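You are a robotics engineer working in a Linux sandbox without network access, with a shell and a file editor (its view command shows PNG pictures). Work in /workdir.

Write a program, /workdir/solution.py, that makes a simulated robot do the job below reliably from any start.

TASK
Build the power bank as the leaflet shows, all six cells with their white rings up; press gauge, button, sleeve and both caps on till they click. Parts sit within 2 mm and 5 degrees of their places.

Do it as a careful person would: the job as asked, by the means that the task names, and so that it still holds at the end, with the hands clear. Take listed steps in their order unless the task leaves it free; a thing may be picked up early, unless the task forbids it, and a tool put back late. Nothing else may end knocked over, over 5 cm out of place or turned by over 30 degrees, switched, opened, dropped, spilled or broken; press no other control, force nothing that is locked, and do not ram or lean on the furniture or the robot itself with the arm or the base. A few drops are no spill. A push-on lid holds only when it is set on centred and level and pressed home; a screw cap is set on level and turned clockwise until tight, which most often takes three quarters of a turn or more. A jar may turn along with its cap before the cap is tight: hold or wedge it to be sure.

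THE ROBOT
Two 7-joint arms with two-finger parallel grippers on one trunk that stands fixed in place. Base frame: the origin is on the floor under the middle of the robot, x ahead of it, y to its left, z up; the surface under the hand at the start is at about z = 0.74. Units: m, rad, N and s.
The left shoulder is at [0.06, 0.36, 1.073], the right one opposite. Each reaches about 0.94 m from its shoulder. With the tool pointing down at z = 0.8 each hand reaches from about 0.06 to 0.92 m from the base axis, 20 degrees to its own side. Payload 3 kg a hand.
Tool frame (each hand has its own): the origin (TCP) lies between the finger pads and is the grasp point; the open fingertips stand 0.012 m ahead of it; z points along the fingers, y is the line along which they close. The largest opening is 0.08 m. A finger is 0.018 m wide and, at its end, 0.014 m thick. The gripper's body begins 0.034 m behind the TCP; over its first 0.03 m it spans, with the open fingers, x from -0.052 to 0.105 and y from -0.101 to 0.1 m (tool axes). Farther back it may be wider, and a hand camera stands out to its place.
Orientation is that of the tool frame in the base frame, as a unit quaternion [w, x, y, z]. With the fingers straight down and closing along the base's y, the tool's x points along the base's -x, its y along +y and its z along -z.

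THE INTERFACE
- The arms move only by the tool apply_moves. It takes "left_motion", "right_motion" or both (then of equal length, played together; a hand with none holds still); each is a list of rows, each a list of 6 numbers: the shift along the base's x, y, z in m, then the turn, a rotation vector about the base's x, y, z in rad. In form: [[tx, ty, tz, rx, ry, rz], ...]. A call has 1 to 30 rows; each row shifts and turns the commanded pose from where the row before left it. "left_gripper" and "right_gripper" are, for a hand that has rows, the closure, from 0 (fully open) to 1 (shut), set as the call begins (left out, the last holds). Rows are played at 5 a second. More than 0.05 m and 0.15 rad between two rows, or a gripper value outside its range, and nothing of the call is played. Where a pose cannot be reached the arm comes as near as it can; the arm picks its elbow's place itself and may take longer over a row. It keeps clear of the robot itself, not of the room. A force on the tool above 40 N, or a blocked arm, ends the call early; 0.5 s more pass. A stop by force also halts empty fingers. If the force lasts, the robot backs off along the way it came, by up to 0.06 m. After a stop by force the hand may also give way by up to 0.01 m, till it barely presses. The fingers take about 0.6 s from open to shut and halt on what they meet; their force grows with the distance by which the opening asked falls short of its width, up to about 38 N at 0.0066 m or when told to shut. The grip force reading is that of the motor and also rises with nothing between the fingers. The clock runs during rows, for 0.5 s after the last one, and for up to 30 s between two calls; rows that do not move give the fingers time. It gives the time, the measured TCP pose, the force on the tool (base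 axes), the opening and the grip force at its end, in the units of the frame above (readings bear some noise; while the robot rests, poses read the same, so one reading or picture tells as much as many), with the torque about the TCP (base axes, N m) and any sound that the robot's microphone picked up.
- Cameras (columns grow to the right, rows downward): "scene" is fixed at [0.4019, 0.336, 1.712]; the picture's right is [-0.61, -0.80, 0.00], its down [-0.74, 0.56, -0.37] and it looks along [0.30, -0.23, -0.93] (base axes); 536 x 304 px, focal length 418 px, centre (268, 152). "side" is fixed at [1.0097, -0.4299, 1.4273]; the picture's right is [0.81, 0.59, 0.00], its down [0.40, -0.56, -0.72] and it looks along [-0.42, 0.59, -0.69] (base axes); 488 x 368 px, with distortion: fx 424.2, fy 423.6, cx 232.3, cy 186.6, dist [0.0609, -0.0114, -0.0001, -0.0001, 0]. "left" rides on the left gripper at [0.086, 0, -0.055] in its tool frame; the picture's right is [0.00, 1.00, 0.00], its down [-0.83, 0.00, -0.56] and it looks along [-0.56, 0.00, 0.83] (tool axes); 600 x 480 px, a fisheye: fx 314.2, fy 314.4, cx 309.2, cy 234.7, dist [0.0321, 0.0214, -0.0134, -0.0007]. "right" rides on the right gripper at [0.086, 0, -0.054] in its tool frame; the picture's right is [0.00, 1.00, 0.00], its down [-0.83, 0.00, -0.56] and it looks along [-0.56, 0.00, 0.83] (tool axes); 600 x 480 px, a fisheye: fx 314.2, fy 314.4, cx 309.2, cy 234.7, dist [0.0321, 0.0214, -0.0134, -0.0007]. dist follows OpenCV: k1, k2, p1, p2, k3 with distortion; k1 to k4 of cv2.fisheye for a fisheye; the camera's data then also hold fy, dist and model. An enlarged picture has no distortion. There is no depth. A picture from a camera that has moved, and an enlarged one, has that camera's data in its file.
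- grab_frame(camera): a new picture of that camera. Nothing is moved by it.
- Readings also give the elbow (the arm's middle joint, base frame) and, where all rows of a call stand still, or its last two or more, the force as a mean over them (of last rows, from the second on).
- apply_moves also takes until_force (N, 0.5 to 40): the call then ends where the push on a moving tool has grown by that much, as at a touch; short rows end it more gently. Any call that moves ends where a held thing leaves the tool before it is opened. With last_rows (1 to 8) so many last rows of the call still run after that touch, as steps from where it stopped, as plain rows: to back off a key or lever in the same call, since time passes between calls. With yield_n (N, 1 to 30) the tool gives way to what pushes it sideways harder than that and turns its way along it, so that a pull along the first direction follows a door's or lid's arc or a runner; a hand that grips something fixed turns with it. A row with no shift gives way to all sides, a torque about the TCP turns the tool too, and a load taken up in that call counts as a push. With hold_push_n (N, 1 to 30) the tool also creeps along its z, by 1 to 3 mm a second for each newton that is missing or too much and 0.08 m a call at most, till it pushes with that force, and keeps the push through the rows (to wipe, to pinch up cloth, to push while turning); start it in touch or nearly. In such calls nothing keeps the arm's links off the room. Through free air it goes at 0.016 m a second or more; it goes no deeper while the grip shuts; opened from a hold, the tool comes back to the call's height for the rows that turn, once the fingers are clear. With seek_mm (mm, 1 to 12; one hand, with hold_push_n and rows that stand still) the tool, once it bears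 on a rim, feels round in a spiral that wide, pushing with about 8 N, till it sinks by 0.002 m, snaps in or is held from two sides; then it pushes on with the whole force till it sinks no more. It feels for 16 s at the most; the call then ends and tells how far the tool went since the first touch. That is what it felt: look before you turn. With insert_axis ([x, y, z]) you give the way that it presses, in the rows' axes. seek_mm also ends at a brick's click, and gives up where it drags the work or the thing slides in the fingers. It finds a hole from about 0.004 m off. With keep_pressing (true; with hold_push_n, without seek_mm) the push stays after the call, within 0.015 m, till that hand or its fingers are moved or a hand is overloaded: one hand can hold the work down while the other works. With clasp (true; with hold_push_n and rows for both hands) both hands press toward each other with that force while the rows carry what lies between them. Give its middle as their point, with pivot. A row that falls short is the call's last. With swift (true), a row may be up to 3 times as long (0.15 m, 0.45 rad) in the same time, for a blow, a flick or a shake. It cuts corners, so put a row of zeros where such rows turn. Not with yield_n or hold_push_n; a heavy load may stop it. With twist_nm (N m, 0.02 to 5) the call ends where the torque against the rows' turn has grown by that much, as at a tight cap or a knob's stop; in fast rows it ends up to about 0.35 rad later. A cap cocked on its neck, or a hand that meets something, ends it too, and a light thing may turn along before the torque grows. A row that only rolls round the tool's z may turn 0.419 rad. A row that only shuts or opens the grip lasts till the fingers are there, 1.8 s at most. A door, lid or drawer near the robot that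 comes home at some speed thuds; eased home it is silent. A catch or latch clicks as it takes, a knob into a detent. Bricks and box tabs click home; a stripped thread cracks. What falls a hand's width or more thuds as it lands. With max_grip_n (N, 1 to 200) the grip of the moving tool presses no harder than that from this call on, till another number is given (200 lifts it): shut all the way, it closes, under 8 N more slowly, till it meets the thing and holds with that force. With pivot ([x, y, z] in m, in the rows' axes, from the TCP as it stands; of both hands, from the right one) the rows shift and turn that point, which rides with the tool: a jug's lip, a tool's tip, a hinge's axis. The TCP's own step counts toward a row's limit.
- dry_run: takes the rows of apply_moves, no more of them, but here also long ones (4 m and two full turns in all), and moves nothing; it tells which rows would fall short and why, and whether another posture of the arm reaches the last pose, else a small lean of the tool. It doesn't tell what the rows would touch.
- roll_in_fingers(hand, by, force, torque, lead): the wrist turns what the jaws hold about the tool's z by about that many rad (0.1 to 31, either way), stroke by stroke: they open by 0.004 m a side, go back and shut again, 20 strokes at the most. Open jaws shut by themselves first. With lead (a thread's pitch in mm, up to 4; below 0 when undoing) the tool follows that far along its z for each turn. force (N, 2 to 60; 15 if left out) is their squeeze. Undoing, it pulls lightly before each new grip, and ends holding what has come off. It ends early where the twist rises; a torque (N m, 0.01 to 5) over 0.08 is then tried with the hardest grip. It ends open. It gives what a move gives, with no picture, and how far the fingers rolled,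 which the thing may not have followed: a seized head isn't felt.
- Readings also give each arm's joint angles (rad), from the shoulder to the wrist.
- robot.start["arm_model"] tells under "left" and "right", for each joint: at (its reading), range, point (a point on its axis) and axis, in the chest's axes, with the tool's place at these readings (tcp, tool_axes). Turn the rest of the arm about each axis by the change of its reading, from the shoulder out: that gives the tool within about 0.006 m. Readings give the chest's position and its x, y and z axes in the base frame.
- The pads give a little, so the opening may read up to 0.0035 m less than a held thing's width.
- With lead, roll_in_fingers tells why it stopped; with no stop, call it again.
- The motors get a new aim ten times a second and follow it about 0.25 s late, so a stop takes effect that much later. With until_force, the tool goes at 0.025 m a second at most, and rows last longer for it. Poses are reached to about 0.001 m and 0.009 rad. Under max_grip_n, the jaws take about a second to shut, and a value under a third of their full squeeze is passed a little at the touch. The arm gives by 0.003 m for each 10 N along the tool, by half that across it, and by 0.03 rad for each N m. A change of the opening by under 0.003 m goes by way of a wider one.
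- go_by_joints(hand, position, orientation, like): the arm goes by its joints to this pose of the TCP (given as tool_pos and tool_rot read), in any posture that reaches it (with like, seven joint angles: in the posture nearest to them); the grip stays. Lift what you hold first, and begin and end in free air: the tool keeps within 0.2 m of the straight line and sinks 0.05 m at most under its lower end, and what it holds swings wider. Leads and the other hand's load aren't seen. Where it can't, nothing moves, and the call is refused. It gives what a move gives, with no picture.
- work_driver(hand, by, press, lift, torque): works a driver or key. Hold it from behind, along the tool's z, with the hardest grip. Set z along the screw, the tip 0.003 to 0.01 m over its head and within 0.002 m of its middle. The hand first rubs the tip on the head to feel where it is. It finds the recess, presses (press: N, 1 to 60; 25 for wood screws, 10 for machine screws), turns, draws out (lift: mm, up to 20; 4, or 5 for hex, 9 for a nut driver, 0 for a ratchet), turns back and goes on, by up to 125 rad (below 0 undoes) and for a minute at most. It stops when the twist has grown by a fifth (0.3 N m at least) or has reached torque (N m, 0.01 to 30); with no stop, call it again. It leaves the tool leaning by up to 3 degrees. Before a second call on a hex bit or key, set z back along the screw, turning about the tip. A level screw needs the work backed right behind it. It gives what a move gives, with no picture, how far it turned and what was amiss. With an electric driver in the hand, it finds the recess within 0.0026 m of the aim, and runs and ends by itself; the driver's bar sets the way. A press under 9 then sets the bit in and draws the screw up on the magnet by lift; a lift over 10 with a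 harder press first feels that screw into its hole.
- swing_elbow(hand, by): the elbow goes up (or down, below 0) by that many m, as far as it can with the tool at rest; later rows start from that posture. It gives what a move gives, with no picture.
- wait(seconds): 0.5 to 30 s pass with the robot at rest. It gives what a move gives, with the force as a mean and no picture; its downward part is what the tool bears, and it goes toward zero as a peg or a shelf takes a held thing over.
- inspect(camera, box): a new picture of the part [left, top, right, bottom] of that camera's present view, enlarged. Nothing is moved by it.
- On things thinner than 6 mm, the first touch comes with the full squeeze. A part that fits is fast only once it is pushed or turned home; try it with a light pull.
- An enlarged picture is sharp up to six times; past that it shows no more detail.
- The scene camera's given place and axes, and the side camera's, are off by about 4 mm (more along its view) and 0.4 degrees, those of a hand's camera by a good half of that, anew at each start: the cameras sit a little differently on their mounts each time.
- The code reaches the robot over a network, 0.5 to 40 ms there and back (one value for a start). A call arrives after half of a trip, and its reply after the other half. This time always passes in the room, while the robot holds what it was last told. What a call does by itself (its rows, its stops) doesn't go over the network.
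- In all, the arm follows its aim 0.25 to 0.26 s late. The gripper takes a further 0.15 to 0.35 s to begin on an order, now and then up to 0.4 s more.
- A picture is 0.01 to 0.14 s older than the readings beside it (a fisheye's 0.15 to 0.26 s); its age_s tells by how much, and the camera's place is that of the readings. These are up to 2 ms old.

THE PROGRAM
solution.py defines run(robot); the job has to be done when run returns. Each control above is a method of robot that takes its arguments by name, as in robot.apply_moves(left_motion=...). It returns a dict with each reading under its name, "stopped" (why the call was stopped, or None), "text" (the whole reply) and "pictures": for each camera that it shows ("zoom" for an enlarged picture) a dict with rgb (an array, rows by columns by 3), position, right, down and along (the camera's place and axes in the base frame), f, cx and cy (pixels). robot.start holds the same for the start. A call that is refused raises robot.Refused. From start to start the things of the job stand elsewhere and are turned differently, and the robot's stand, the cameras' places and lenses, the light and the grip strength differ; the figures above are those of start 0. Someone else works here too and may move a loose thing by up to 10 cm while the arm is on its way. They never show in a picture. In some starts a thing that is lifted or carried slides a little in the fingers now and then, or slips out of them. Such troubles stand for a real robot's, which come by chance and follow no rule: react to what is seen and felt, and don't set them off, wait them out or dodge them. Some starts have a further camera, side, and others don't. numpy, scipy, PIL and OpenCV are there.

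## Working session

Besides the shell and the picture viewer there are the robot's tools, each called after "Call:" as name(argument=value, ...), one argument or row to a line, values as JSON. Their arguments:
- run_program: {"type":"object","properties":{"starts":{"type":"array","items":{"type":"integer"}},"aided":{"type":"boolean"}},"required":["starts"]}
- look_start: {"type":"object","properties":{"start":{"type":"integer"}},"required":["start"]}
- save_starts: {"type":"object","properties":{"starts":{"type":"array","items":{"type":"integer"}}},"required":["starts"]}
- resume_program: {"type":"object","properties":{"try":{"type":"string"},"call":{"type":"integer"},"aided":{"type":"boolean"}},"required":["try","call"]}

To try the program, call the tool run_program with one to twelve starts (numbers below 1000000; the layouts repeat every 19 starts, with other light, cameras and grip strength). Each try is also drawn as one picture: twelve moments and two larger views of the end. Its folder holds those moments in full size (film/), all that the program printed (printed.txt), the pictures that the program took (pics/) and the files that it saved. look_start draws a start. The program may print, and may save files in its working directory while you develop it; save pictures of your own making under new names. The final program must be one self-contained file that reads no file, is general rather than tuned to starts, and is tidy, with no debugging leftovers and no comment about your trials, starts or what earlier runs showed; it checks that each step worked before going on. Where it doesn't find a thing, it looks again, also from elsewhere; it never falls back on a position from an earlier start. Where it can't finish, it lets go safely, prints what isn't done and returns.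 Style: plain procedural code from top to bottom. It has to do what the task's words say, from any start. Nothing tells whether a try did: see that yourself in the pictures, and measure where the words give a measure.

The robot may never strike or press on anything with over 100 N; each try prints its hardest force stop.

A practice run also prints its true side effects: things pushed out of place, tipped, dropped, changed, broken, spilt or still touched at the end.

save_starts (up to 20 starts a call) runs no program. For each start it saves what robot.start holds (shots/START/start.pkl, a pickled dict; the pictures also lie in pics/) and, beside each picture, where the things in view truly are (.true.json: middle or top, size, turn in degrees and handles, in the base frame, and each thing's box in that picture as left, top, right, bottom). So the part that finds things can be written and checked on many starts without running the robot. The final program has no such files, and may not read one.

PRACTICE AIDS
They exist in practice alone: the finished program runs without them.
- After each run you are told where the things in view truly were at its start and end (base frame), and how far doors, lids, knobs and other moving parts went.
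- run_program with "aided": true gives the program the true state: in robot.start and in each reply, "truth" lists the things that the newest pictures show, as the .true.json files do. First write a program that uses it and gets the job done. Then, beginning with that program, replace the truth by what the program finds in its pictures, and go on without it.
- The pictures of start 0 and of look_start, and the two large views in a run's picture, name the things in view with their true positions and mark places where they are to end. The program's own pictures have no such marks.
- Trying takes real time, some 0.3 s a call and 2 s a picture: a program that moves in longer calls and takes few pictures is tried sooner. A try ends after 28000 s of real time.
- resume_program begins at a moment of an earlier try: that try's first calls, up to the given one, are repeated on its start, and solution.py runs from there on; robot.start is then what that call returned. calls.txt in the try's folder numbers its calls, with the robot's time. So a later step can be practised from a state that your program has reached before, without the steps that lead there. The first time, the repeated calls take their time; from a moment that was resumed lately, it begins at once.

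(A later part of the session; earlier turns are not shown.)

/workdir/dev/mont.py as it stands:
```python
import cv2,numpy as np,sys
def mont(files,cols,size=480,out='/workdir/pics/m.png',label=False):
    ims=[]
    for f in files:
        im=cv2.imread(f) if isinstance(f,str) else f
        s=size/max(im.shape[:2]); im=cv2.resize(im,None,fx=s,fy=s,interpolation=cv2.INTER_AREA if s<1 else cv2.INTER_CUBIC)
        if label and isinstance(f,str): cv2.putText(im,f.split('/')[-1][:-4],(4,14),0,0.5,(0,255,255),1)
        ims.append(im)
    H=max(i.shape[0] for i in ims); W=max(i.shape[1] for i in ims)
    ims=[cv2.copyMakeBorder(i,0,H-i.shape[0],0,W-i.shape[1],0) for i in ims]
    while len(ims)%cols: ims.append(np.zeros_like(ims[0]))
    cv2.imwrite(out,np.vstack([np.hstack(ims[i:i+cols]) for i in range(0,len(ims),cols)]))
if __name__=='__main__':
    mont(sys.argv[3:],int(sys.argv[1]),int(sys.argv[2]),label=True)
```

```bash
cd /workdir; for s in 3 8 9; do echo == $s; grep "poke\|lifted\|##\|in place\|done" runs/022_start$s/log.txt | grep -v "let_go\|set_down" | cut -c1-130; done;  grep -h "heard" runs/020*/moves.txt | grep pop | cut -c1-170
```

```text
== 3
  21   43.1 >> The foot is in place.
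  40   75.5     ## heard: snap
  40   75.5   feel_in done 
  45   81.1 >> The sleeve is in place.
  48   89.1 poke sleeve 0 0 5 [-1.1  1.   4.7] 0.5
  49   91.6 poke sleeve 0 0 9 [0.4 0.5 8.4] 0.3
  50   94.1 poke sleeve 0 0 13 [-2.   1.3 12.9] 0.1
  51   96.6 poke sleeve 0 0 18 [-0.6  1.3 17.7] -0.1
  52   99.1 poke sleeve 0 0 25 [-1.6  2.1 24.2] -0.4
    jobs = [lambda: poke(h, 'sleeve', 0, 0, 80, F, 0.04), lambda: poke(h, 'sleeve', 32, 0, 80, F), lambda: pull(h, 'sleeve', 66, 5
  File "solution.py", line 1986, in poke
    send(hand, [STILL] * 10, hold_push_n=f, keep_pressing=True); log('poke', name, x, y, f, reading(hand, 'contact_force'), '%.1f'
    jobs = [lambda: poke(h, 'sleeve', 0, 0, 80, F, 0.04), lambda: poke(h, 'sleeve', 32, 0, 80, F), lambda: pull(h, 'sleeve', 66, 5
  File "solution.py", line 1984, in poke
  64  114.4 lifted sleeve foot [740  -2 758] sleeve [740  -1 797]
  85  149.7   feel_in done 
  86  152.5     ## heard: snap
  91  157.4 >> The top cap is in place.
  96  166.3 lifted top cap foot [742  -2 758] blue [ 789 -124  760] sleeve [742  -2 797] top ca [742  -3 837]
 102  179.0 poke top cap 0 0 5 [-0.6  0.8  5.1] -0.7
 103  181.5 poke top cap 0 0 9 [-0.1  0.5  8.9] -0.8
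 104  184.1 poke top cap 0 0 13 [ 0.1  0.9 13.3] -0.8
 105  186.6 poke top cap 0 0 18 [-0.2  0.9 17.5] -0.9
 106  189.1 poke top cap 0 0 25 [-1.8  1.8 24.1] -1.0
    jobs += [cap, lambda: pull(STATE['hand'], 'top cap', 4.5, 52.2 * MM, 8 * MM), lambda: poke(STATE['hand'], 'top cap', 0, 0, 8.5
  File "solution.py", line 1986, in poke
    send(hand, [STILL] * 10, hold_push_n=f, keep_pressing=True); log('poke', name, x, y, f, reading(hand, 'contact_force'), '%.1f'
    jobs += [cap, lambda: pull(STATE['hand'], 'top cap', 4.5, 52.2 * MM, 8 * MM), lambda: poke(STATE['hand'], 'top cap', 0, 0, 8.5
  File "solution.py", line 1984, in poke
    jobs += [cap, lambda: pull(STATE['hand'], 'top cap', 4.5, 52.2 * MM, 8 * MM), lambda: poke(STATE['hand'], 'top cap', 0, 0, 8.5
== 8
  44   80.5     ## heard: snap
  44   80.5   feel_in done 
  50   87.1 >> The gauge is in place.
  85  154.6     ## heard: snap
  85  154.6   feel_in done 
  90  160.1 >> The button is in place.
 123  227.6 clear_hands done 
 183  342.7     ## heard: snap
 183  342.7   feel_in done 
 188  348.2 >> The dust cap is in place.
 191  356.4 poke gauge 0 0 5 [-1.5  1.8  6.4] 0.7
 192  358.9 poke gauge 0 0 9 [-3.2  3.6 10. ] 0.9
 193  361.4 poke gauge 0 0 13 [-2.7  3.1 13.4] 0.8
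 194  363.9 poke gauge 0 0 18 [-3.5  3.1 18.1] 0.5
 195  366.4 poke gauge 0 0 25 [-4.1  4.  24. ] 0.3
    jobs = [lambda: poke(h, 'gauge', 0, 0, 10, F), lambda: poke(h, 'button', 0, 0, 10.6, F), lambda: poke(h, 'dust cap', 0, 0, 17.
  File "solution.py", line 1986, in poke
    send(hand, [STILL] * 10, hold_push_n=f, keep_pressing=True); log('poke', name, x, y, f, reading(hand, 'contact_force'), '%.1f'
 200  377.7 poke button 0 0 5 [-2.3  0.5  4.9] -0.0
 201  380.2 poke button 0 0 9 [-3.4  1.9  9.4] -0.1
 202  382.8 poke button 0 0 13 [-1.2  0.6 12.8] -0.3
 203  385.3 poke button 0 0 18 [-2.7  1.9 17.2] -0.4
 204  387.8 poke button 0 0 25 [-5.1  3.9 25.6] -0.4
    jobs = [lambda: poke(h, 'gauge', 0, 0, 10, F), lambda: poke(h, 'button', 0, 0, 10.6, F), lambda: poke(h, 'dust cap', 0, 0, 17.
  File "solution.py", line 1986, in poke
    send(hand, [STILL] * 10, hold_push_n=f, keep_pressing=True); log('poke', name, x, y, f, reading(hand, 'contact_force'), '%.1f'
 209  398.6 poke dust cap 0 0 5 [-1.5  1.8  3.8] 0.6
 210  401.2 poke dust cap 0 0 9 [-0.6  0.9  9.4] 0.5
 211  403.7 poke dust cap 0 0 13 [-3.3  2.1 13.4] 0.1
 212  406.2 poke dust cap 0 0 18 [-2.   2.3 17.4] 0.3
 213  408.8 poke dust cap 0 0 25 [-1.7  2.8 24.4] -0.1
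    jobs = [lambda: poke(h, 'gauge', 0, 0, 10, F), lambda: poke(h, 'button', 0, 0, 10.6, F), lambda: poke(h, 'dust cap', 0, 0, 17.
  File "solution.py", line 1986, in poke
    send(hand, [STILL] * 10, hold_push_n=f, keep_pressing=True); log('poke', name, x, y, f, reading(hand, 'contact_force'), '%.1f'
    jobs = [lambda: poke(h, 'gauge', 0, 0, 10, F), lambda: poke(h, 'button', 0, 0, 10.6, F), lambda: poke(h, 'dust cap', 0, 0, 17.
    jobs = [lambda: poke(h, 'gauge', 0, 0, 10, F), lambda: poke(h, 'button', 0, 0, 10.6, F), lambda: poke(h, 'dust cap', 0, 0, 17.
== 9
  21   45.2 >> The foot is in place.
  60  128.9     ## heard: snap
  60  128.9   feel_in done 
  65  134.7 >> The sleeve is in place.
  68  142.8 poke sleeve 0 0 5 [-0.4  1.1  5.5] 0.6
  69  145.3 poke sleeve 0 0 9 [-0.3  0.7  9.2] 0.2
  70  147.9 poke sleeve 0 0 13 [-2.3  1.  14. ] -0.1
  71  150.4 poke sleeve 0 0 18 [-3.4  0.4 17.1] -0.1
  72  152.9 poke sleeve 0 0 25 [-3.9  0.8 25.5] -0.5
    jobs = [lambda: poke(h, 'sleeve', 0, 0, 80, F, 0.04), lambda: poke(h, 'sleeve', 32, 0, 80, F), lambda: pull(h, 'sleeve', 66, 5
  File "solution.py", line 1986, in poke
    send(hand, [STILL] * 10, hold_push_n=f, keep_pressing=True); log('poke', name, x, y, f, reading(hand, 'contact_force'), '%.1f'
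    jobs = [lambda: poke(h, 'sleeve', 0, 0, 80, F, 0.04), lambda: poke(h, 'sleeve', 32, 0, 80, F), lambda: pull(h, 'sleeve', 66, 5
  File "solution.py", line 1984, in poke
  86  170.0 lifted sleeve foot [788 166 752] sleeve [788 166 791]
 129  251.1     ## heard: snap, pop
 129  251.1   feel_in done 
 135  259.1 >> The top cap is in place.
 140  269.2 ## heard: snap, pop
 142  271.5 lifted top cap foot [789 166 745] blue [ 577 -163  749] sleeve [789 166 784] top ca [790 168 831]
 148  283.4 poke top cap 0 0 5 [-0.9  0.5  4.5] 0.2
 149  285.9 poke top cap 0 0 9 [ 0.3 -0.6  8.9] 0.0
 150  288.5 ## heard: snap
 150  288.5 poke top cap 0 0 13 [-1.6  0.4 13.5] -1.2
 151  291.0 poke top cap 0 0 18 [-1.9  2.1 17.6] -1.2
 152  293.5 ## heard: pop
 152  293.5 poke top cap 0 0 25 [-3.2  0.6 25. ] -1.4
    jobs += [cap, lambda: pull(STATE['hand'], 'top cap', 4.5, 52.2 * MM, 8 * MM), lambda: poke(STATE['hand'], 'top cap', 0, 0, 8.5
  File "solution.py", line 1986, in poke
    send(hand, [STILL] * 10, hold_push_n=f, keep_pressing=True); log('poke', name, x, y, f, reading(hand, 'contact_force'), '%.1f'
    jobs += [cap, lambda: pull(STATE['hand'], 'top cap', 4.5, 52.2 * MM, 8 * MM), lambda: poke(STATE['hand'], 'top cap', 0, 0, 8.5
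  File "solution.py", line 1984, in poke
    jobs += [cap, lambda: pull(STATE['hand'], 'top cap', 4.5, 52.2 * MM, 8 * MM), lambda: poke(STATE['hand'], 'top cap', 0, 0, 8.5
 571 1025.3 l lower<feel_in<insert 14 (708.50 -16.80 844.30) yaw 32.63 tilt 0.51 F [-0.4 -0.3  0. ] gap 51.9/22 heard: pop | stopped in row 11 (left hand): the force on t
 615 1117.0 l lower<feel_in<insert 11 (689.30 -31.40 850.80) yaw 34.44 tilt 0.11 F [-0.1  0.9  0.3] gap 11.2/22 heard: pop | stopped in row 11 (left hand): the force on t
 543  967.2 r lower<feel_in<insert 10 (611.70 149.40 843.30) yaw 0.80 tilt 0.57 F [ 0.  -1.5 15.2] gap 11.1/34 heard: snap, pop
 482  802.5 r lower<feel_in<insert 13 (711.80 9.10 844.60) yaw 147.23 tilt 0.41 F [-0.2 -0.2  2.6] gap 51.6/41 heard: pop | stopped in row 13 (right hand): the force on t
 511  857.8 l lower<feel_in<insert 10 (694.30 21.00 848.90) yaw -34.58 tilt 4.43 F [-6.2  3.4 20. ] gap 11.2/41 heard: pop
```

```bash
cd /workdir; ls runs/021_start3; head -5 runs/021_start3/log.txt | cut -c1-200; wc -l runs/021_start3/calls.txt; head -3 runs/021_start3/calls.txt | cut -c1-200;  tail -5 runs/021_start3/calls.txt | cut -c1-200; cat dev/x1.py | head -30; cat runs/021_start3/moves.txt | head
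```

```text
calls.txt
film
film.png
moves.txt
pics
printed.txt
solution.py
v
574 runs/021_start3/calls.txt
1 1.6 s apply_moves
2 1.6 s inspect
3 1.7 s inspect
570 1020.2 s apply_moves
571 1023.6 s apply_moves
572 1026.9 s apply_moves
573 1032.2 s apply_moves
574 1032.2 s grab_frame

LOG=[]
def log(*a):
    with open('log.txt','a') as f: print(*a,file=f)
def save(tag,view,things=(),others=()):
    n=len(LOG); LOG.append(tag)
    cv2.imwrite('%02d_%s.png'%(n,tag),draw(view,things,others)[:,:,::1])
    pickle.dump(dict(view={k:v for k,v in view.items() if k!='pyramid'},mount=STATE['mount'],given=STATE['given_mount'],poses=[(t['name'],t['pose']) for t in things]),open('%02d_%s.pkl'%(n,tag),'wb'))
def snap(h,th,grow=6*MM):
    c=corners(th); return shoot(h,c+grow*unit(c-middle(th)))
def above(h,th,T,d=0.17,off=0.22):
    R=T[:3,:3]; return pose(middle(th)+d*R@[np.sin(off),0,-np.cos(off)]-R@STATE['mount'][h][:3,3],R)
def state(h,tag=''):
    r=STATE['reply']; log(tag,desc(tool(h)@pose((0,0,0),DOWN)),'F',reading(h,'contact_force'),'T',reading(h,'torque'),'gap',r[h+'_finger_gap'],r[h+'_finger_force'],'t',r['time'],'stop',r['stopped'],'|',[l for l in r['text'].split('\n') if not l.startswith(('left_','right_','time','chest','truth','left joints','right joints'))])
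def settle(h,goal,tol=(.25,.25,.3),ytol=0.006,n=16):
    for k in range(n):
        now=tool(h); e=goal[:3,3]-now[:3,3]; w=rotvec(goal[:3,:3]@now[:3,:3].T)
        if (np.abs(e)<np.array(tol)*MM).all() and abs(w[2])<ytol: break
        send(h,[np.r_[e,w]*0.6,STILL])
    log('settle',k,e*1e3,w*1e3)
def grip_pose(x,y,tip,yaw):
    return pose([x*MM,y*MM,(tip+12)*MM],yawed(yaw)@DOWN)
def nearest_yaw(P,G,sym,want):
    c=[P@pose((0,0,0),yawed(k*2*np.pi/sym))@G for k in range(sym)]
    return min(c,key=lambda T:abs(wrapped(yaw_of(T@pose((0,0,0),DOWN))-want)))
def two_views(h,th,T,hover,others=(),held=None,g=None,d=0.17,opening=None,rad=(5,3,1.5,.7),slack=[3*MM,3*MM,.05*MM,.002,.002,.05]):
    A=above(h,th,T,d); move(h,[shifted(tool(h),[0,0,max(0,A[2,3]-tool(h)[2,3])]),A],rest=2,opening=opening); va=snap(h,th,8*MM)
    sa=refine(th,[va],rad,others,slack=slack,tries=100); Pa=th['pose']
    return va,sa
def pick(h,th,G,width,want=-0.3,sym=2,force=None,others=(),lift=.11,hover=.012,d=.19):
 572 1026.9 l move 8 (706.40 47.40 908.70) yaw 27.07 tilt 1.34 F [-0.1  0.7  0.2] gap 0.2/17 
 573 1032.2 l move<travel<use 23 (400.30 450.30 1020.20) yaw 0.00 tilt 0.51 F [ 0.7  0.3 -0.5] gap 0.2/17 head: cannot open 'runs/021_start3/log.txt' for reading: No such file or directory
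```

```bash
cd /workdir; ls runs/024_start46/v | grep "top\|sleeve" | grep jpg | tr '\n' ' '; python3 dev/mont.py 3 620 $(ls runs/024_start46/v/*.jpg | awk -F/ '{split($4,a,"_"); if (a[1]>=705 && a[1]<=810) print}' | head -9)
```

```text
0630_examine_sleeve.jpg 0632_examine_sleeve.jpg 0636_take_sleeve.jpg 0648_aim_sleeve.jpg 0649_aim_sleeve.jpg 0653_aim_sleeve.jpg 0655_aim_sleeve.jpg 0660_sits_right_sleeve.jpg 0663_sits_right_sleeve.jpg 0668_examine_topcap.jpg 0673_take_topcap.jpg 0683_examine_topcap.jpg 0694_examine_topcap.jpg 0698_take_topcap.jpg 0706_aim_topcap.jpg 0707_aim_topcap.jpg 0711_aim_topcap.jpg 0730_sits_right_topcap.jpg 0732_sits_right_topcap.jpg 0802_sits_right_topcap.jpg 0805_sits_right_topcap.jpg 0861_sits_right_topcap.jpg 0863_sits_right_topcap.jpg 0871_examine_topcap.jpg 0873_examine_topcap.jpg 0877_take_topcap.jpg 0885_aim_topcap.jpg 0886_aim_topcap.jpg 
```

View /workdir/pics/m.png

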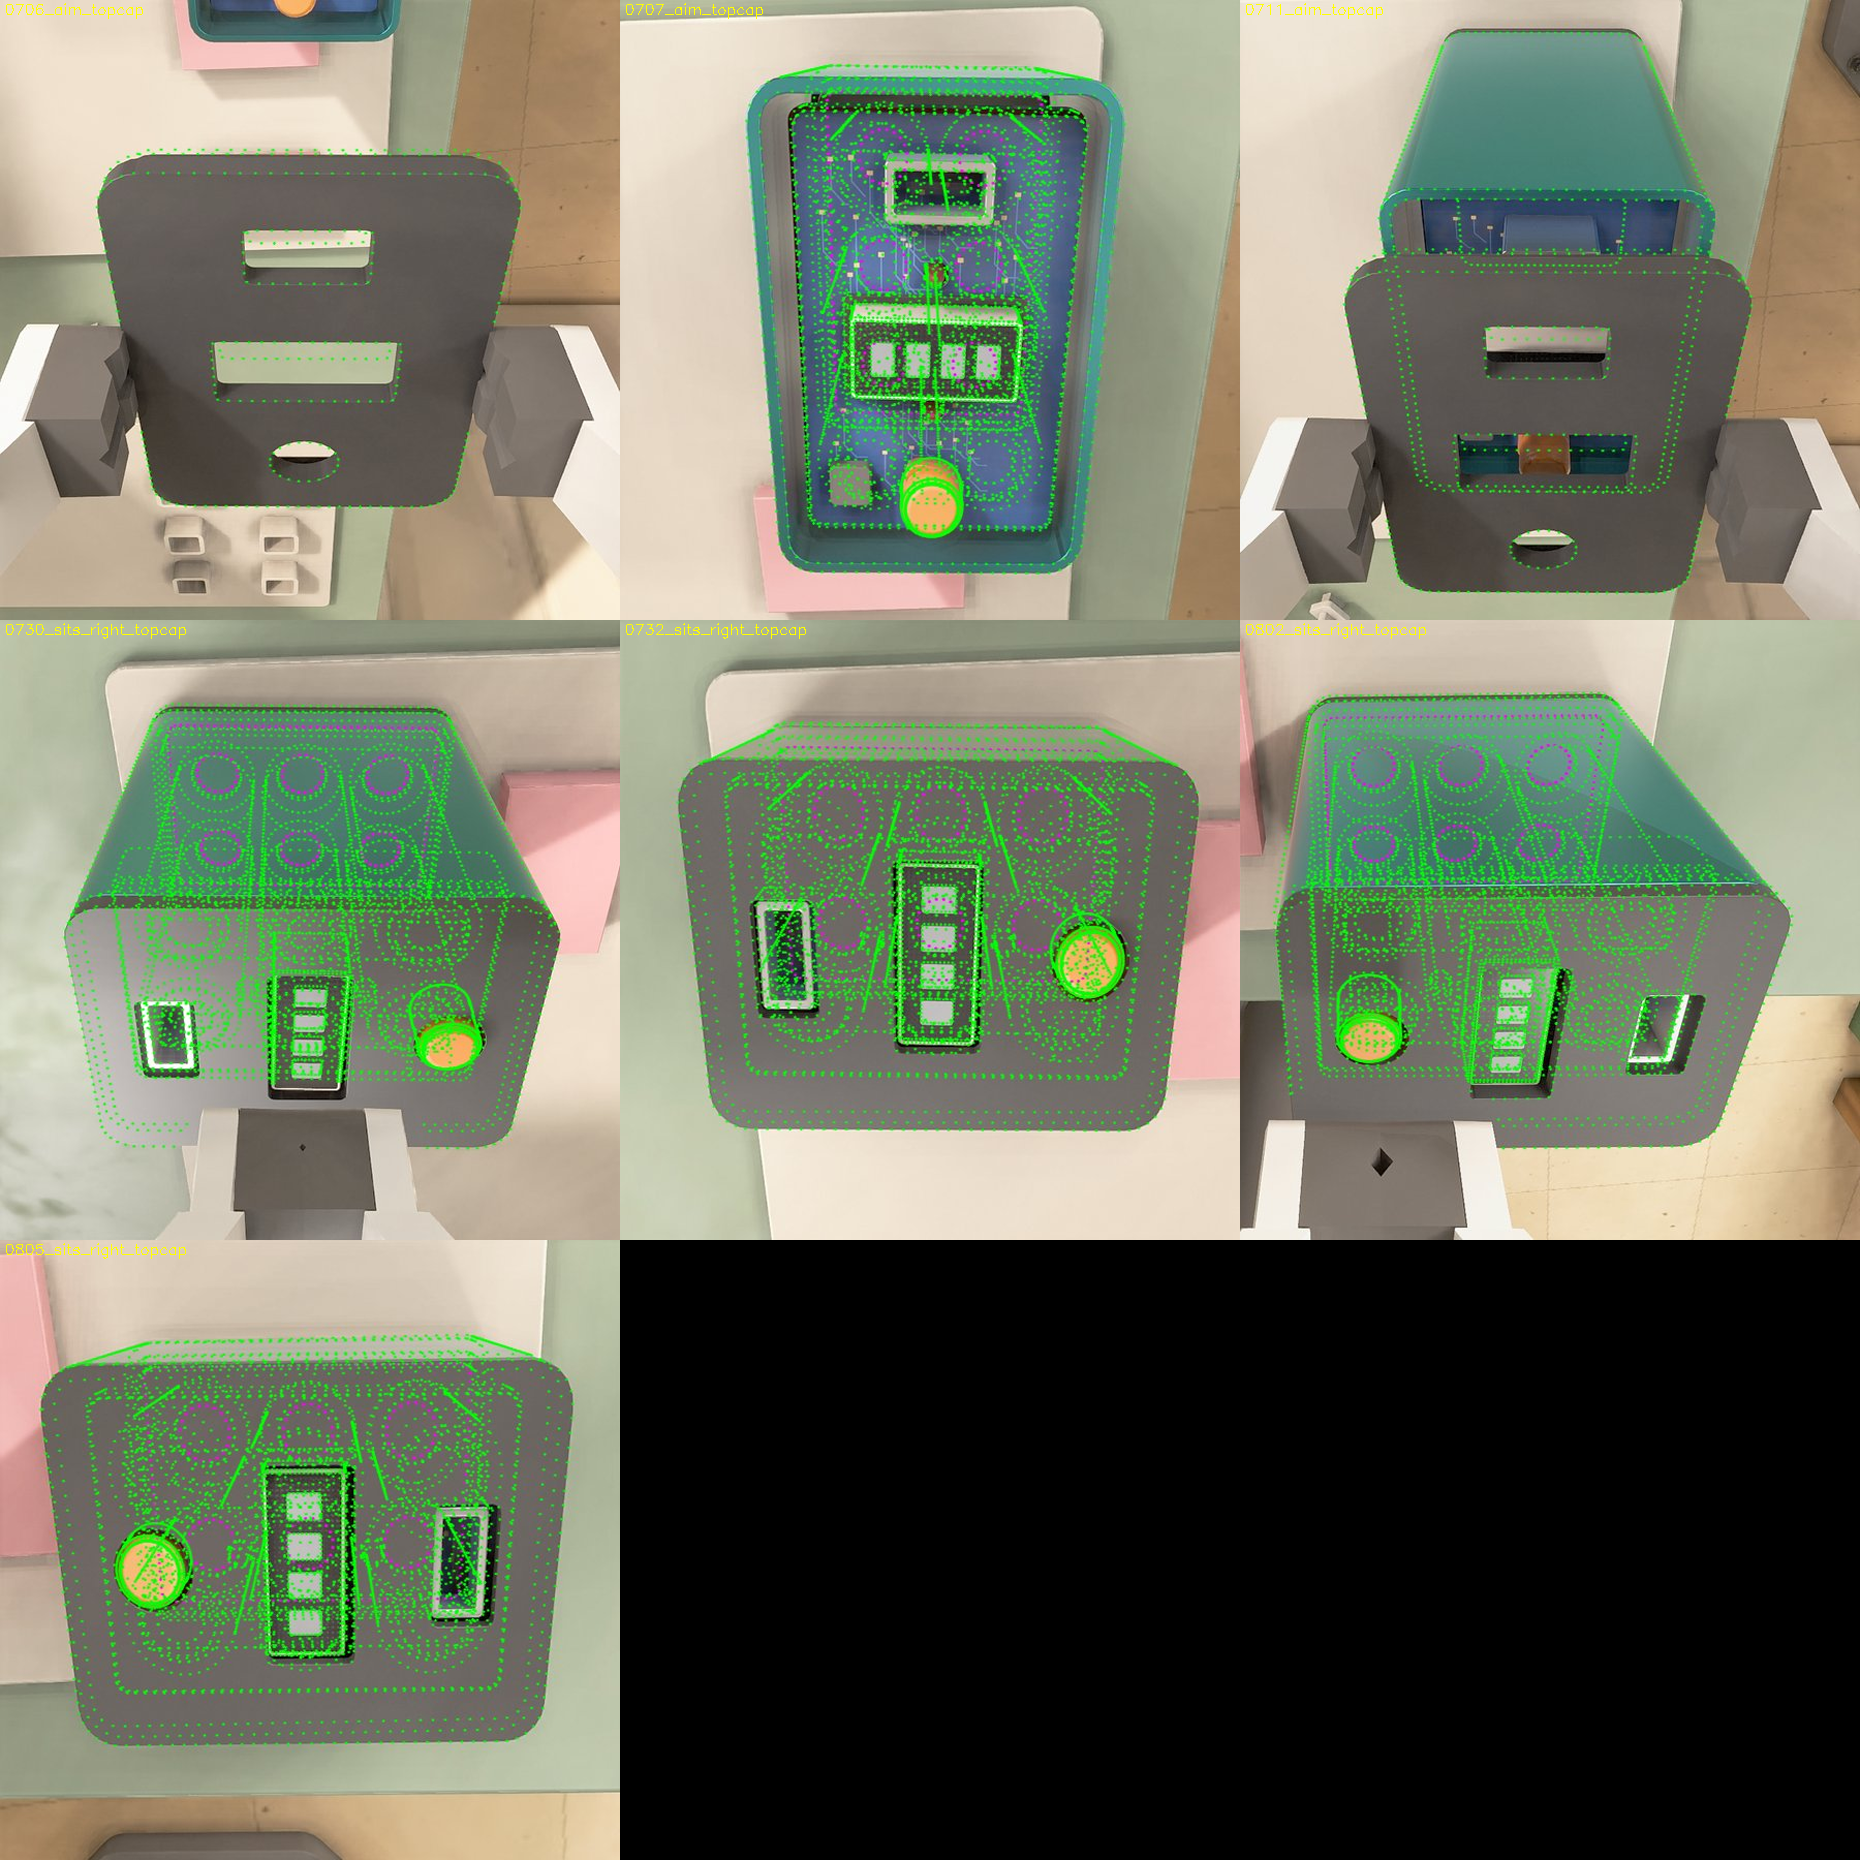

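```bash
cd /workdir; ls; wc -l src/*; cat build.sh; cat src/p1*; cat src/p2*
```

```text
__pycache__
build.sh
dev
pics
runs
shots
solution.py
src
start0
   101 src/p1_geometry.py
   203 src/p2_shapes.py
   248 src/p3_arms.py
   251 src/p4_fit.py
   398 src/p5_find.py
   330 src/p6_plan.py
   320 src/p7_act.py
   156 src/p8_run.py
  2007 total
#!/bin/sh
cd /workdir; cat src/p*.py "$@" > solution.py; python3 -m py_compile solution.py
"""Builds the power bank of the leaflet with the two arms and their hand cameras.

Lengths are in metres, except in the tables of shapes, which are in millimetres.
Poses are 4 x 4 matrices in the base frame. A part's own frame has its origin in the
middle of its underside, x across it, y along it and z up.
"""
from contextlib import suppress
from functools import lru_cache

import cv2
import numpy as np
from scipy.ndimage import maximum_filter1d
from scipy.spatial.transform import Rotation

MM = 0.001
TABLE_Z = 0.74
HANDS = ("left", "right")
UP = np.array([0.0, 0.0, 1.0])
DOWN = np.diag([-1.0, 1.0, -1.0])
RANDOM = np.random.default_rng(1)

STATE = {}


class Trouble(Exception):
    """A step didn't work; the caller may look again and repeat it."""


# ---------------------------------------------------------------- poses

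def turn(vector):
    return Rotation.from_rotvec(vector).as_matrix()


def yawed(angle):
    c, s = np.cos(angle), np.sin(angle)
    return np.array([[c, -s, 0.0], [s, c, 0.0], [0.0, 0.0, 1.0]])


def rotvec(matrix):
    return Rotation.from_matrix(matrix).as_rotvec()


def pose(position=(0, 0, 0), rotation=np.eye(3)):
    result = np.eye(4)
    result[:3, :3] = rotation
    result[:3, 3] = position
    return result


def inverse(frame):
    return pose(-frame[:3, 3] @ frame[:3, :3], frame[:3, :3].T)


def into(frame, points):
    """Points of the base frame, given in that frame."""
    return (points - frame[:3, 3]) @ frame[:3, :3]


def out_of(frame, points):
    """Points of that frame, given in the base frame."""
    return points @ frame[:3, :3].T + frame[:3, 3]


def shifted(frame, offset):
    return pose(frame[:3, 3] + offset, frame[:3, :3])


def norm(vectors):
    return np.sqrt(np.einsum("...i,...i", vectors, vectors))


def unit(vectors):
    return vectors / np.maximum(norm(vectors), 1e-12)[..., None]


def wrapped(angle):
    return (angle + np.pi) % (2 * np.pi) - np.pi


def swing(start, end):
    """The shortest rotation, as a vector, that takes one direction into another."""
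    axis = np.cross(start, end)
    if norm(axis) < 1e-9:
        axis = np.cross(start, [0.6, 0.8, 0.0]) * 1e-9
    return unit(axis) * np.arctan2(norm(axis), start @ end)


def tilt_of(frame):
    return np.arccos(np.clip(frame[2, 2], -1, 1))


def yaw_of(frame):
    level = turn(swing(frame[:3, 2], UP)) @ frame[:3, :3]
    return np.arctan2(level[1, 0], level[0, 0])


def grid(*axes):
    return np.stack(np.meshgrid(*axes, indexing="ij"), -1).reshape(-1, len(axes))


# ---------------------------------------------------------------- the shapes of the parts

def slab(width, length, radius, bottom, top, colour, at=(0, 0)):
    """A prism with rounded corners. One without a colour is cut out of those before it."""
    return (*at, width, length, radius, bottom, top, colour)


def disc(diameter, bottom, top, colour, at=(0, 0)):
    return slab(diameter, diameter, diameter / 2, bottom, top, colour, at)


CELL_PLACES = grid([-10.5, 10.5], [-21.0, 0.0, 21.0])
PIN_PLACES = grid([0.0], [-10.5, 10.5])
POCKET_PLACES = grid([-92.0, -30.0], [-60.0, -2.0, 56.0])
SWITCH_PLACE, PORT_PLACE = (0, -23), (0, 23)

SLABS = {
    "foot": [slab(52.2, 73.2, 6, 0, 4, "black"), slab(48, 69, 4, 4, 10, "black"), slab(44.7, 65.7, 2.3, 3, 10, None)],
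    "green": [slab(44, 65, 2.2, 0, 1.6, "green")] + [disc(10, 1.6, 1.9, "metal", at) for at in CELL_PLACES],
    "grey": [slab(44, 65, 2.2, 0, 11.6, "grey")] + [disc(18.9, 1.6, 11.6, None, at) for at in CELL_PLACES]
            + [disc(12, 0, 1.6, None, at) for at in CELL_PLACES],
    "cell": [disc(14, 0, 0.6, "metal"), disc(18.3, 0.6, 64.1, "purple"), disc(14, 64.1, 64.6, "white"),
             disc(7.8, 64.6, 64.9, "metal")],
    "red": [slab(44, 65, 2.2, 0, 9.6, "red")] + [disc(18.8, 0, 8, None, at) for at in CELL_PLACES]
           + [disc(12, 8, 9.6, None, at) for at in CELL_PLACES] + [disc(2.9, 9.6, 15.2, "red", at) for at in PIN_PLACES],
    "yellow": [slab(43, 64, 2.2, 0, 1.1, "yellow")] + [slab(8, 54, 0, 1.1, 1.2, "metal", (x, 0)) for x in (-10.5, 10.5)]
              + [disc(3.8, 0, 1.1, None, at) for at in PIN_PLACES],
    "blue": [slab(43, 64, 2.2, 0, 1.6, "blue"), slab(29.2, 15.2, 0, 1.6, 3.6, "black"), slab(26.7, 12.7, 0, 1.6, 3.6, None),
             slab(15.4, 8, 0, 1.6, 12.7, "metal", PORT_PLACE), slab(12.8, 5.4, 0, 1.6, 12.7, None, PORT_PLACE),
             slab(6, 6, 0, 1.6, 4.6, "metal", SWITCH_PLACE), disc(3.4, 4.6, 6.2, "black", SWITCH_PLACE),
             slab(7, 7, 0, 1.6, 5.1, "black", (-14, -23))] + [disc(3.8, 0, 1.6, None, at) for at in PIN_PLACES],
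    "gauge": [slab(26, 12, 0.5, 0, 10, "white"), slab(25, 11, 0, 9.8, 10, "black")]
             + [slab(3.6, 5, 0, 9.8, 10, "metal", (x, 0)) for x in (-8.1, -2.7, 2.7, 8.1)],
    "button": [disc(10.3, 0.2, 3.8, "orange"), disc(10, 3.8, 9.8, "orange"), disc(8.7, 9.8, 10.6, "orange")],
    "sleeve": [slab(52.3, 73.3, 6.2, 0, 80, "teal"), slab(48.75, 69.85, 3.8, 0, 80, None)],
    "top cap": [slab(48, 69, 4, 0, 4, "black"), slab(52.2, 73.2, 6, 4, 8, "black"), disc(11.4, 0, 8, None, SWITCH_PLACE),
                slab(27.4, 13.4, 1, 0, 8, None), slab(16.7, 9.3, 1, 0, 8, None, PORT_PLACE)],
    "dust cap": [slab(12, 4.8, 0.5, 0, 6.5, "white"), slab(19, 12, 2.7, 6.5, 9, "white"),
                 slab(12, 4, 1.3, 9, 17.2, "white")],
    "cell tray": [slab(260, 230, 6, 0, 5, "white"), slab(52, 31.5, 1, 5, 14, "pink", (75, -75))]
                 + [slab(25, 25, 4, 5, 18, "white", at) for at in POCKET_PLACES]
                 + [slab(19.2, 19.2, 1, 5, 18, None, at) for at in POCKET_PLACES],
    "board tray": [slab(260, 230, 6, 0, 5, "white"), slab(52, 31.5, 1, 5, 14, "pink", (-75, 75)),
                   slab(52, 31.5, 1, 5, 14, "pink", (-75, -2)), slab(11.6, 19, 1, 5, 15, "pink", (71, -88)),
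                   slab(5.7, 13, 0, 5, 15, None, (71, -88))],
    "leaflet": [slab(420, 300, 0, 0, 4, "white")],
}
COLOURS = ["air", "black", "grey", "white", "metal", "table", "green", "purple", "red", "yellow", "blue", "orange",
           "teal", "pink"]
SHAPES = {}
FINGER_EDGES = [[(8.85, 9.37, -5.82), (8.73, 9.34, 8.08)], [(8.85, 1, -5.82), (8.85, 8, -5.82)],
                [(-8.54, 1, -5.97), (-8.54, 8, -5.97)], [(8.85, 7.95, -6.21), (-8.75, 7.81, -6.37)],
                [(8.31, 1, 9.67), (8.31, 9, 9.67)]]


def outline(piece, spacing):
    """Points round a slab, with the outward normal at each."""
    x, y, width, length, radius = piece[:5]
    corners = np.array([(1, 1), (-1, 1), (-1, -1), (1, -1)]) * [width / 2 - radius, length / 2 - radius]
    points, normals = [], []
    for quarter in range(4):
        count = int(round(radius * np.pi / 2 / spacing + (0.5 if radius > 1 else 0)))
        angles = (quarter + (np.arange(count) + 0.5) / max(count, 1)) * np.pi / 2
        side = corners[(quarter + 1) % 4] - corners[quarter]
        steps = int(round(norm(side) / spacing))
        angles = np.r_[angles, np.full(steps, (quarter + 1) * np.pi / 2)]
        along = np.r_[np.zeros(count), (np.arange(steps) + 0.5) / max(steps, 1)]
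        normals.append(np.c_[np.cos(angles), np.sin(angles)])
        points.append(corners[quarter] + radius * normals[-1] + along[:, None] * side)
    return np.vstack(points) + [x, y], np.vstack(normals)


def stuff(shape, points):
    """The number of the colour of what lies at these points of a shape's own frame; 0 for air."""
    layers = shape["layers"]
    column, row = [np.clip((points[..., axis] + shape["half"][axis]) / shape["pitch"] + 1, 0, layers.shape[axis + 1] - 1).astype(int)
                   for axis in (0, 1)]
    return layers.take((np.searchsorted(shape["levels"], points[..., 2]) * layers.shape[1] + column) * layers.shape[2] + row)


def build_layers(pieces):
    sizes = np.array([piece[:7] for piece in pieces], float)
    half = (np.abs(sizes[:, :2]) + sizes[:, 2:4] / 2).max(0)
    levels, pitch = np.unique(sizes[:, 5:7]), max(0.1, half.max() / 400)
    xs, ys = [(np.arange(int(2 * side / pitch) + 4) - 0.5) * pitch - side for side in half]
    layers = np.zeros((len(levels) + 1, len(xs), len(ys)), np.uint8)
    for x, y, width, length, radius, bottom, top, colour in pieces:
        beyond_x = np.maximum(np.abs(xs - x) - width / 2 + radius, 0)[:, None]
        beyond_y = np.maximum(np.abs(ys - y) - length / 2 + radius, 0)[None]
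        within = np.hypot(beyond_x, beyond_y) <= radius
        for layer in layers[np.searchsorted(levels, bottom) + 1:np.searchsorted(levels, top) + 1]:
            layer[within] = COLOURS.index(colour or "air")
    return {"layers": layers, "levels": levels * MM, "pitch": pitch * MM, "half": half * MM, "height": levels[-1] * MM}


def build_rims(shape, pieces, spacing):
    """Points on the level edges: their places, their directions, and the way into the air from each.

    A direction is the longer the better its kind of edge can be seen.
    """
    rims = []
    for piece in pieces:
        points, normals = outline(piece, spacing)
        for z in piece[5:7]:
            place = np.c_[points, np.full(len(points), z)] * MM
            ways = np.array([np.c_[normals * out, np.full(len(points), up)] for out in (-1, 1) for up in (-1, 1)])
            around = stuff(shape, place + ways * [2 * shape["pitch"], 2 * shape["pitch"], 0.05 * MM])
            level = (around[0] == around[2]) & (around[1] == around[3])
            upright = (around[0] == around[1]) & (around[2] == around[3])
            airy = around == 0
            keep = airy.any(0) & ~level & ~upright
            plain = (airy.sum(0) == 1) & ((around == around.max(0)) | airy).all(0)
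            trust = np.where(plain, 0.15, np.where(airy[1] & airy[3], 1.0, 0.4))[:, None]
            rims.append(np.stack([place, trust * np.c_[-normals[:, 1], normals[:, 0], np.zeros(len(points))],
                                  unit((ways * airy[..., None]).sum(0))], 1)[keep])
    return np.vstack(rims)


def build_skin(shape, pieces, spacing):
    """Points spread over the faces: their places, their normals and their colours."""
    xs, ys = [np.linspace(-side, side, 2 * max(2, int(2 * side / spacing)) + 1)[1::2] for side in shape["half"] / MM]
    places = [grid(xs, ys, shape["levels"] / MM)]
    normals = [np.tile(UP, (len(places[0]), 1))]
    for piece in pieces:
        points, ways = outline(piece, spacing)
        for z in np.linspace(*piece[5:7], 2 * round((piece[6] - piece[5]) / spacing + 0.2) + 1)[1::2]:
            places.append(np.c_[points, np.full(len(points), z)])
            normals.append(np.c_[ways, np.zeros(len(points))])
    places, normals = np.vstack(places) * MM, np.vstack(normals)
    step = normals * [2 * shape["pitch"], 2 * shape["pitch"], 0.05 * MM]
    behind, ahead = stuff(shape, places - step), stuff(shape, places + step)
    keep = (behind == 0) != (ahead == 0)
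    return places[keep], (normals * np.where(ahead == 0, 1, -1)[:, None])[keep], np.maximum(behind, ahead)[keep]


def build_posts(pieces, spacing):
    """The rounded upright corners, which show as edges where the line of sight grazes them."""
    posts = []
    for x, y, width, length, radius, bottom, top, colour in pieces:
        heights = np.linspace(bottom, top, 2 * int((top - bottom) / spacing) + 1)[1::2]
        quarters = [(0, 0)] if width == length == 2 * radius else [(1, 1), (-1, 1), (-1, -1), (1, -1)]
        if colour and top - bottom > 2.5:
            posts += [[(x + a * (width / 2 - radius)) * MM, (y + b * (length / 2 - radius)) * MM, z * MM,
                       radius * MM, a, b, side] for a, b in quarters for z in heights for side in (-1, 1)]
    return np.array(posts).reshape(-1, 7)


def build_shape(pieces):
    shape = build_layers(pieces)
    spacing = max(shape["half"].max() * 2, shape["height"]) / MM / 40
    shape["rims"] = build_rims(shape, pieces, spacing)
    shape["posts"] = build_posts(pieces, spacing)
    shape["skin"], shape["normals"], shape["colours"] = build_skin(shape, pieces, 2 * spacing)
    shape["outline"] = build_rims(shape, pieces, 2.5)[:, 0]
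    shape["cloud"] = np.vstack([shape["outline"], build_skin(shape, pieces, np.clip(spacing, 3.5, 7))[0]])
    shape["corners"] = grid([-1, 1], [-1, 1], [0, 1]) * [*shape["half"], shape["height"]]
    shape["middle"] = shape["corners"].mean(0)
    shape["radius"] = norm(shape["corners"][0] - shape["middle"])
    return shape


def new_thing(name, frame):
    if name not in SHAPES:
        SHAPES[name] = build_shape(SLABS[name])
    return {"name": name, "pose": frame, "shape": SHAPES[name]}


def without(things, *left_out):
    return [thing for thing in things if not any(thing is each for each in left_out)]


def middle(thing):
    return out_of(thing["pose"], thing["shape"]["middle"])


def corners(thing):
    return out_of(thing["pose"], thing["shape"]["corners"])


def cloud(thing):
    return out_of(thing["pose"], thing["shape"]["cloud"])


def gripper_boxes(gap):
    """The gripper as boxes in the tool frame, each as its low and its high corner; y counts both ways."""
    side = gap / 2 / MM
    return MM * np.array([[(-9, side, -8), (9, side + 14, 12)], [(-10.5, side, -20), (10.5, side + 20, -8)],
                          [(-10.5, side, -36), (10.5, side + 26, -20)], [(-24, -1, -42), (24, 102, -34)],
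                          [(-33, -1, -110), (33, 103, -42)], [(-54, -1, -90), (-24, 18, -44)],
                          [(24, -1, -110), (112, 18, -46)], [(-48, -1, -260), (48, 48, -90)]])


def box_distance(boxes, points):
    """How far points of the tool frame lie outside the nearest of these boxes; below zero within one."""
    x, y, z = points[..., 0], np.abs(points[..., 1]), points[..., 2]
    nearest = np.full(x.shape, np.inf)
    for low, high in boxes:
        beyond = np.maximum(np.maximum(np.maximum(low[0] - x, x - high[0]), np.maximum(low[1] - y, y - high[1])),
                            np.maximum(low[2] - z, z - high[2]))
        nearest = np.minimum(nearest, beyond)
    return nearest
```

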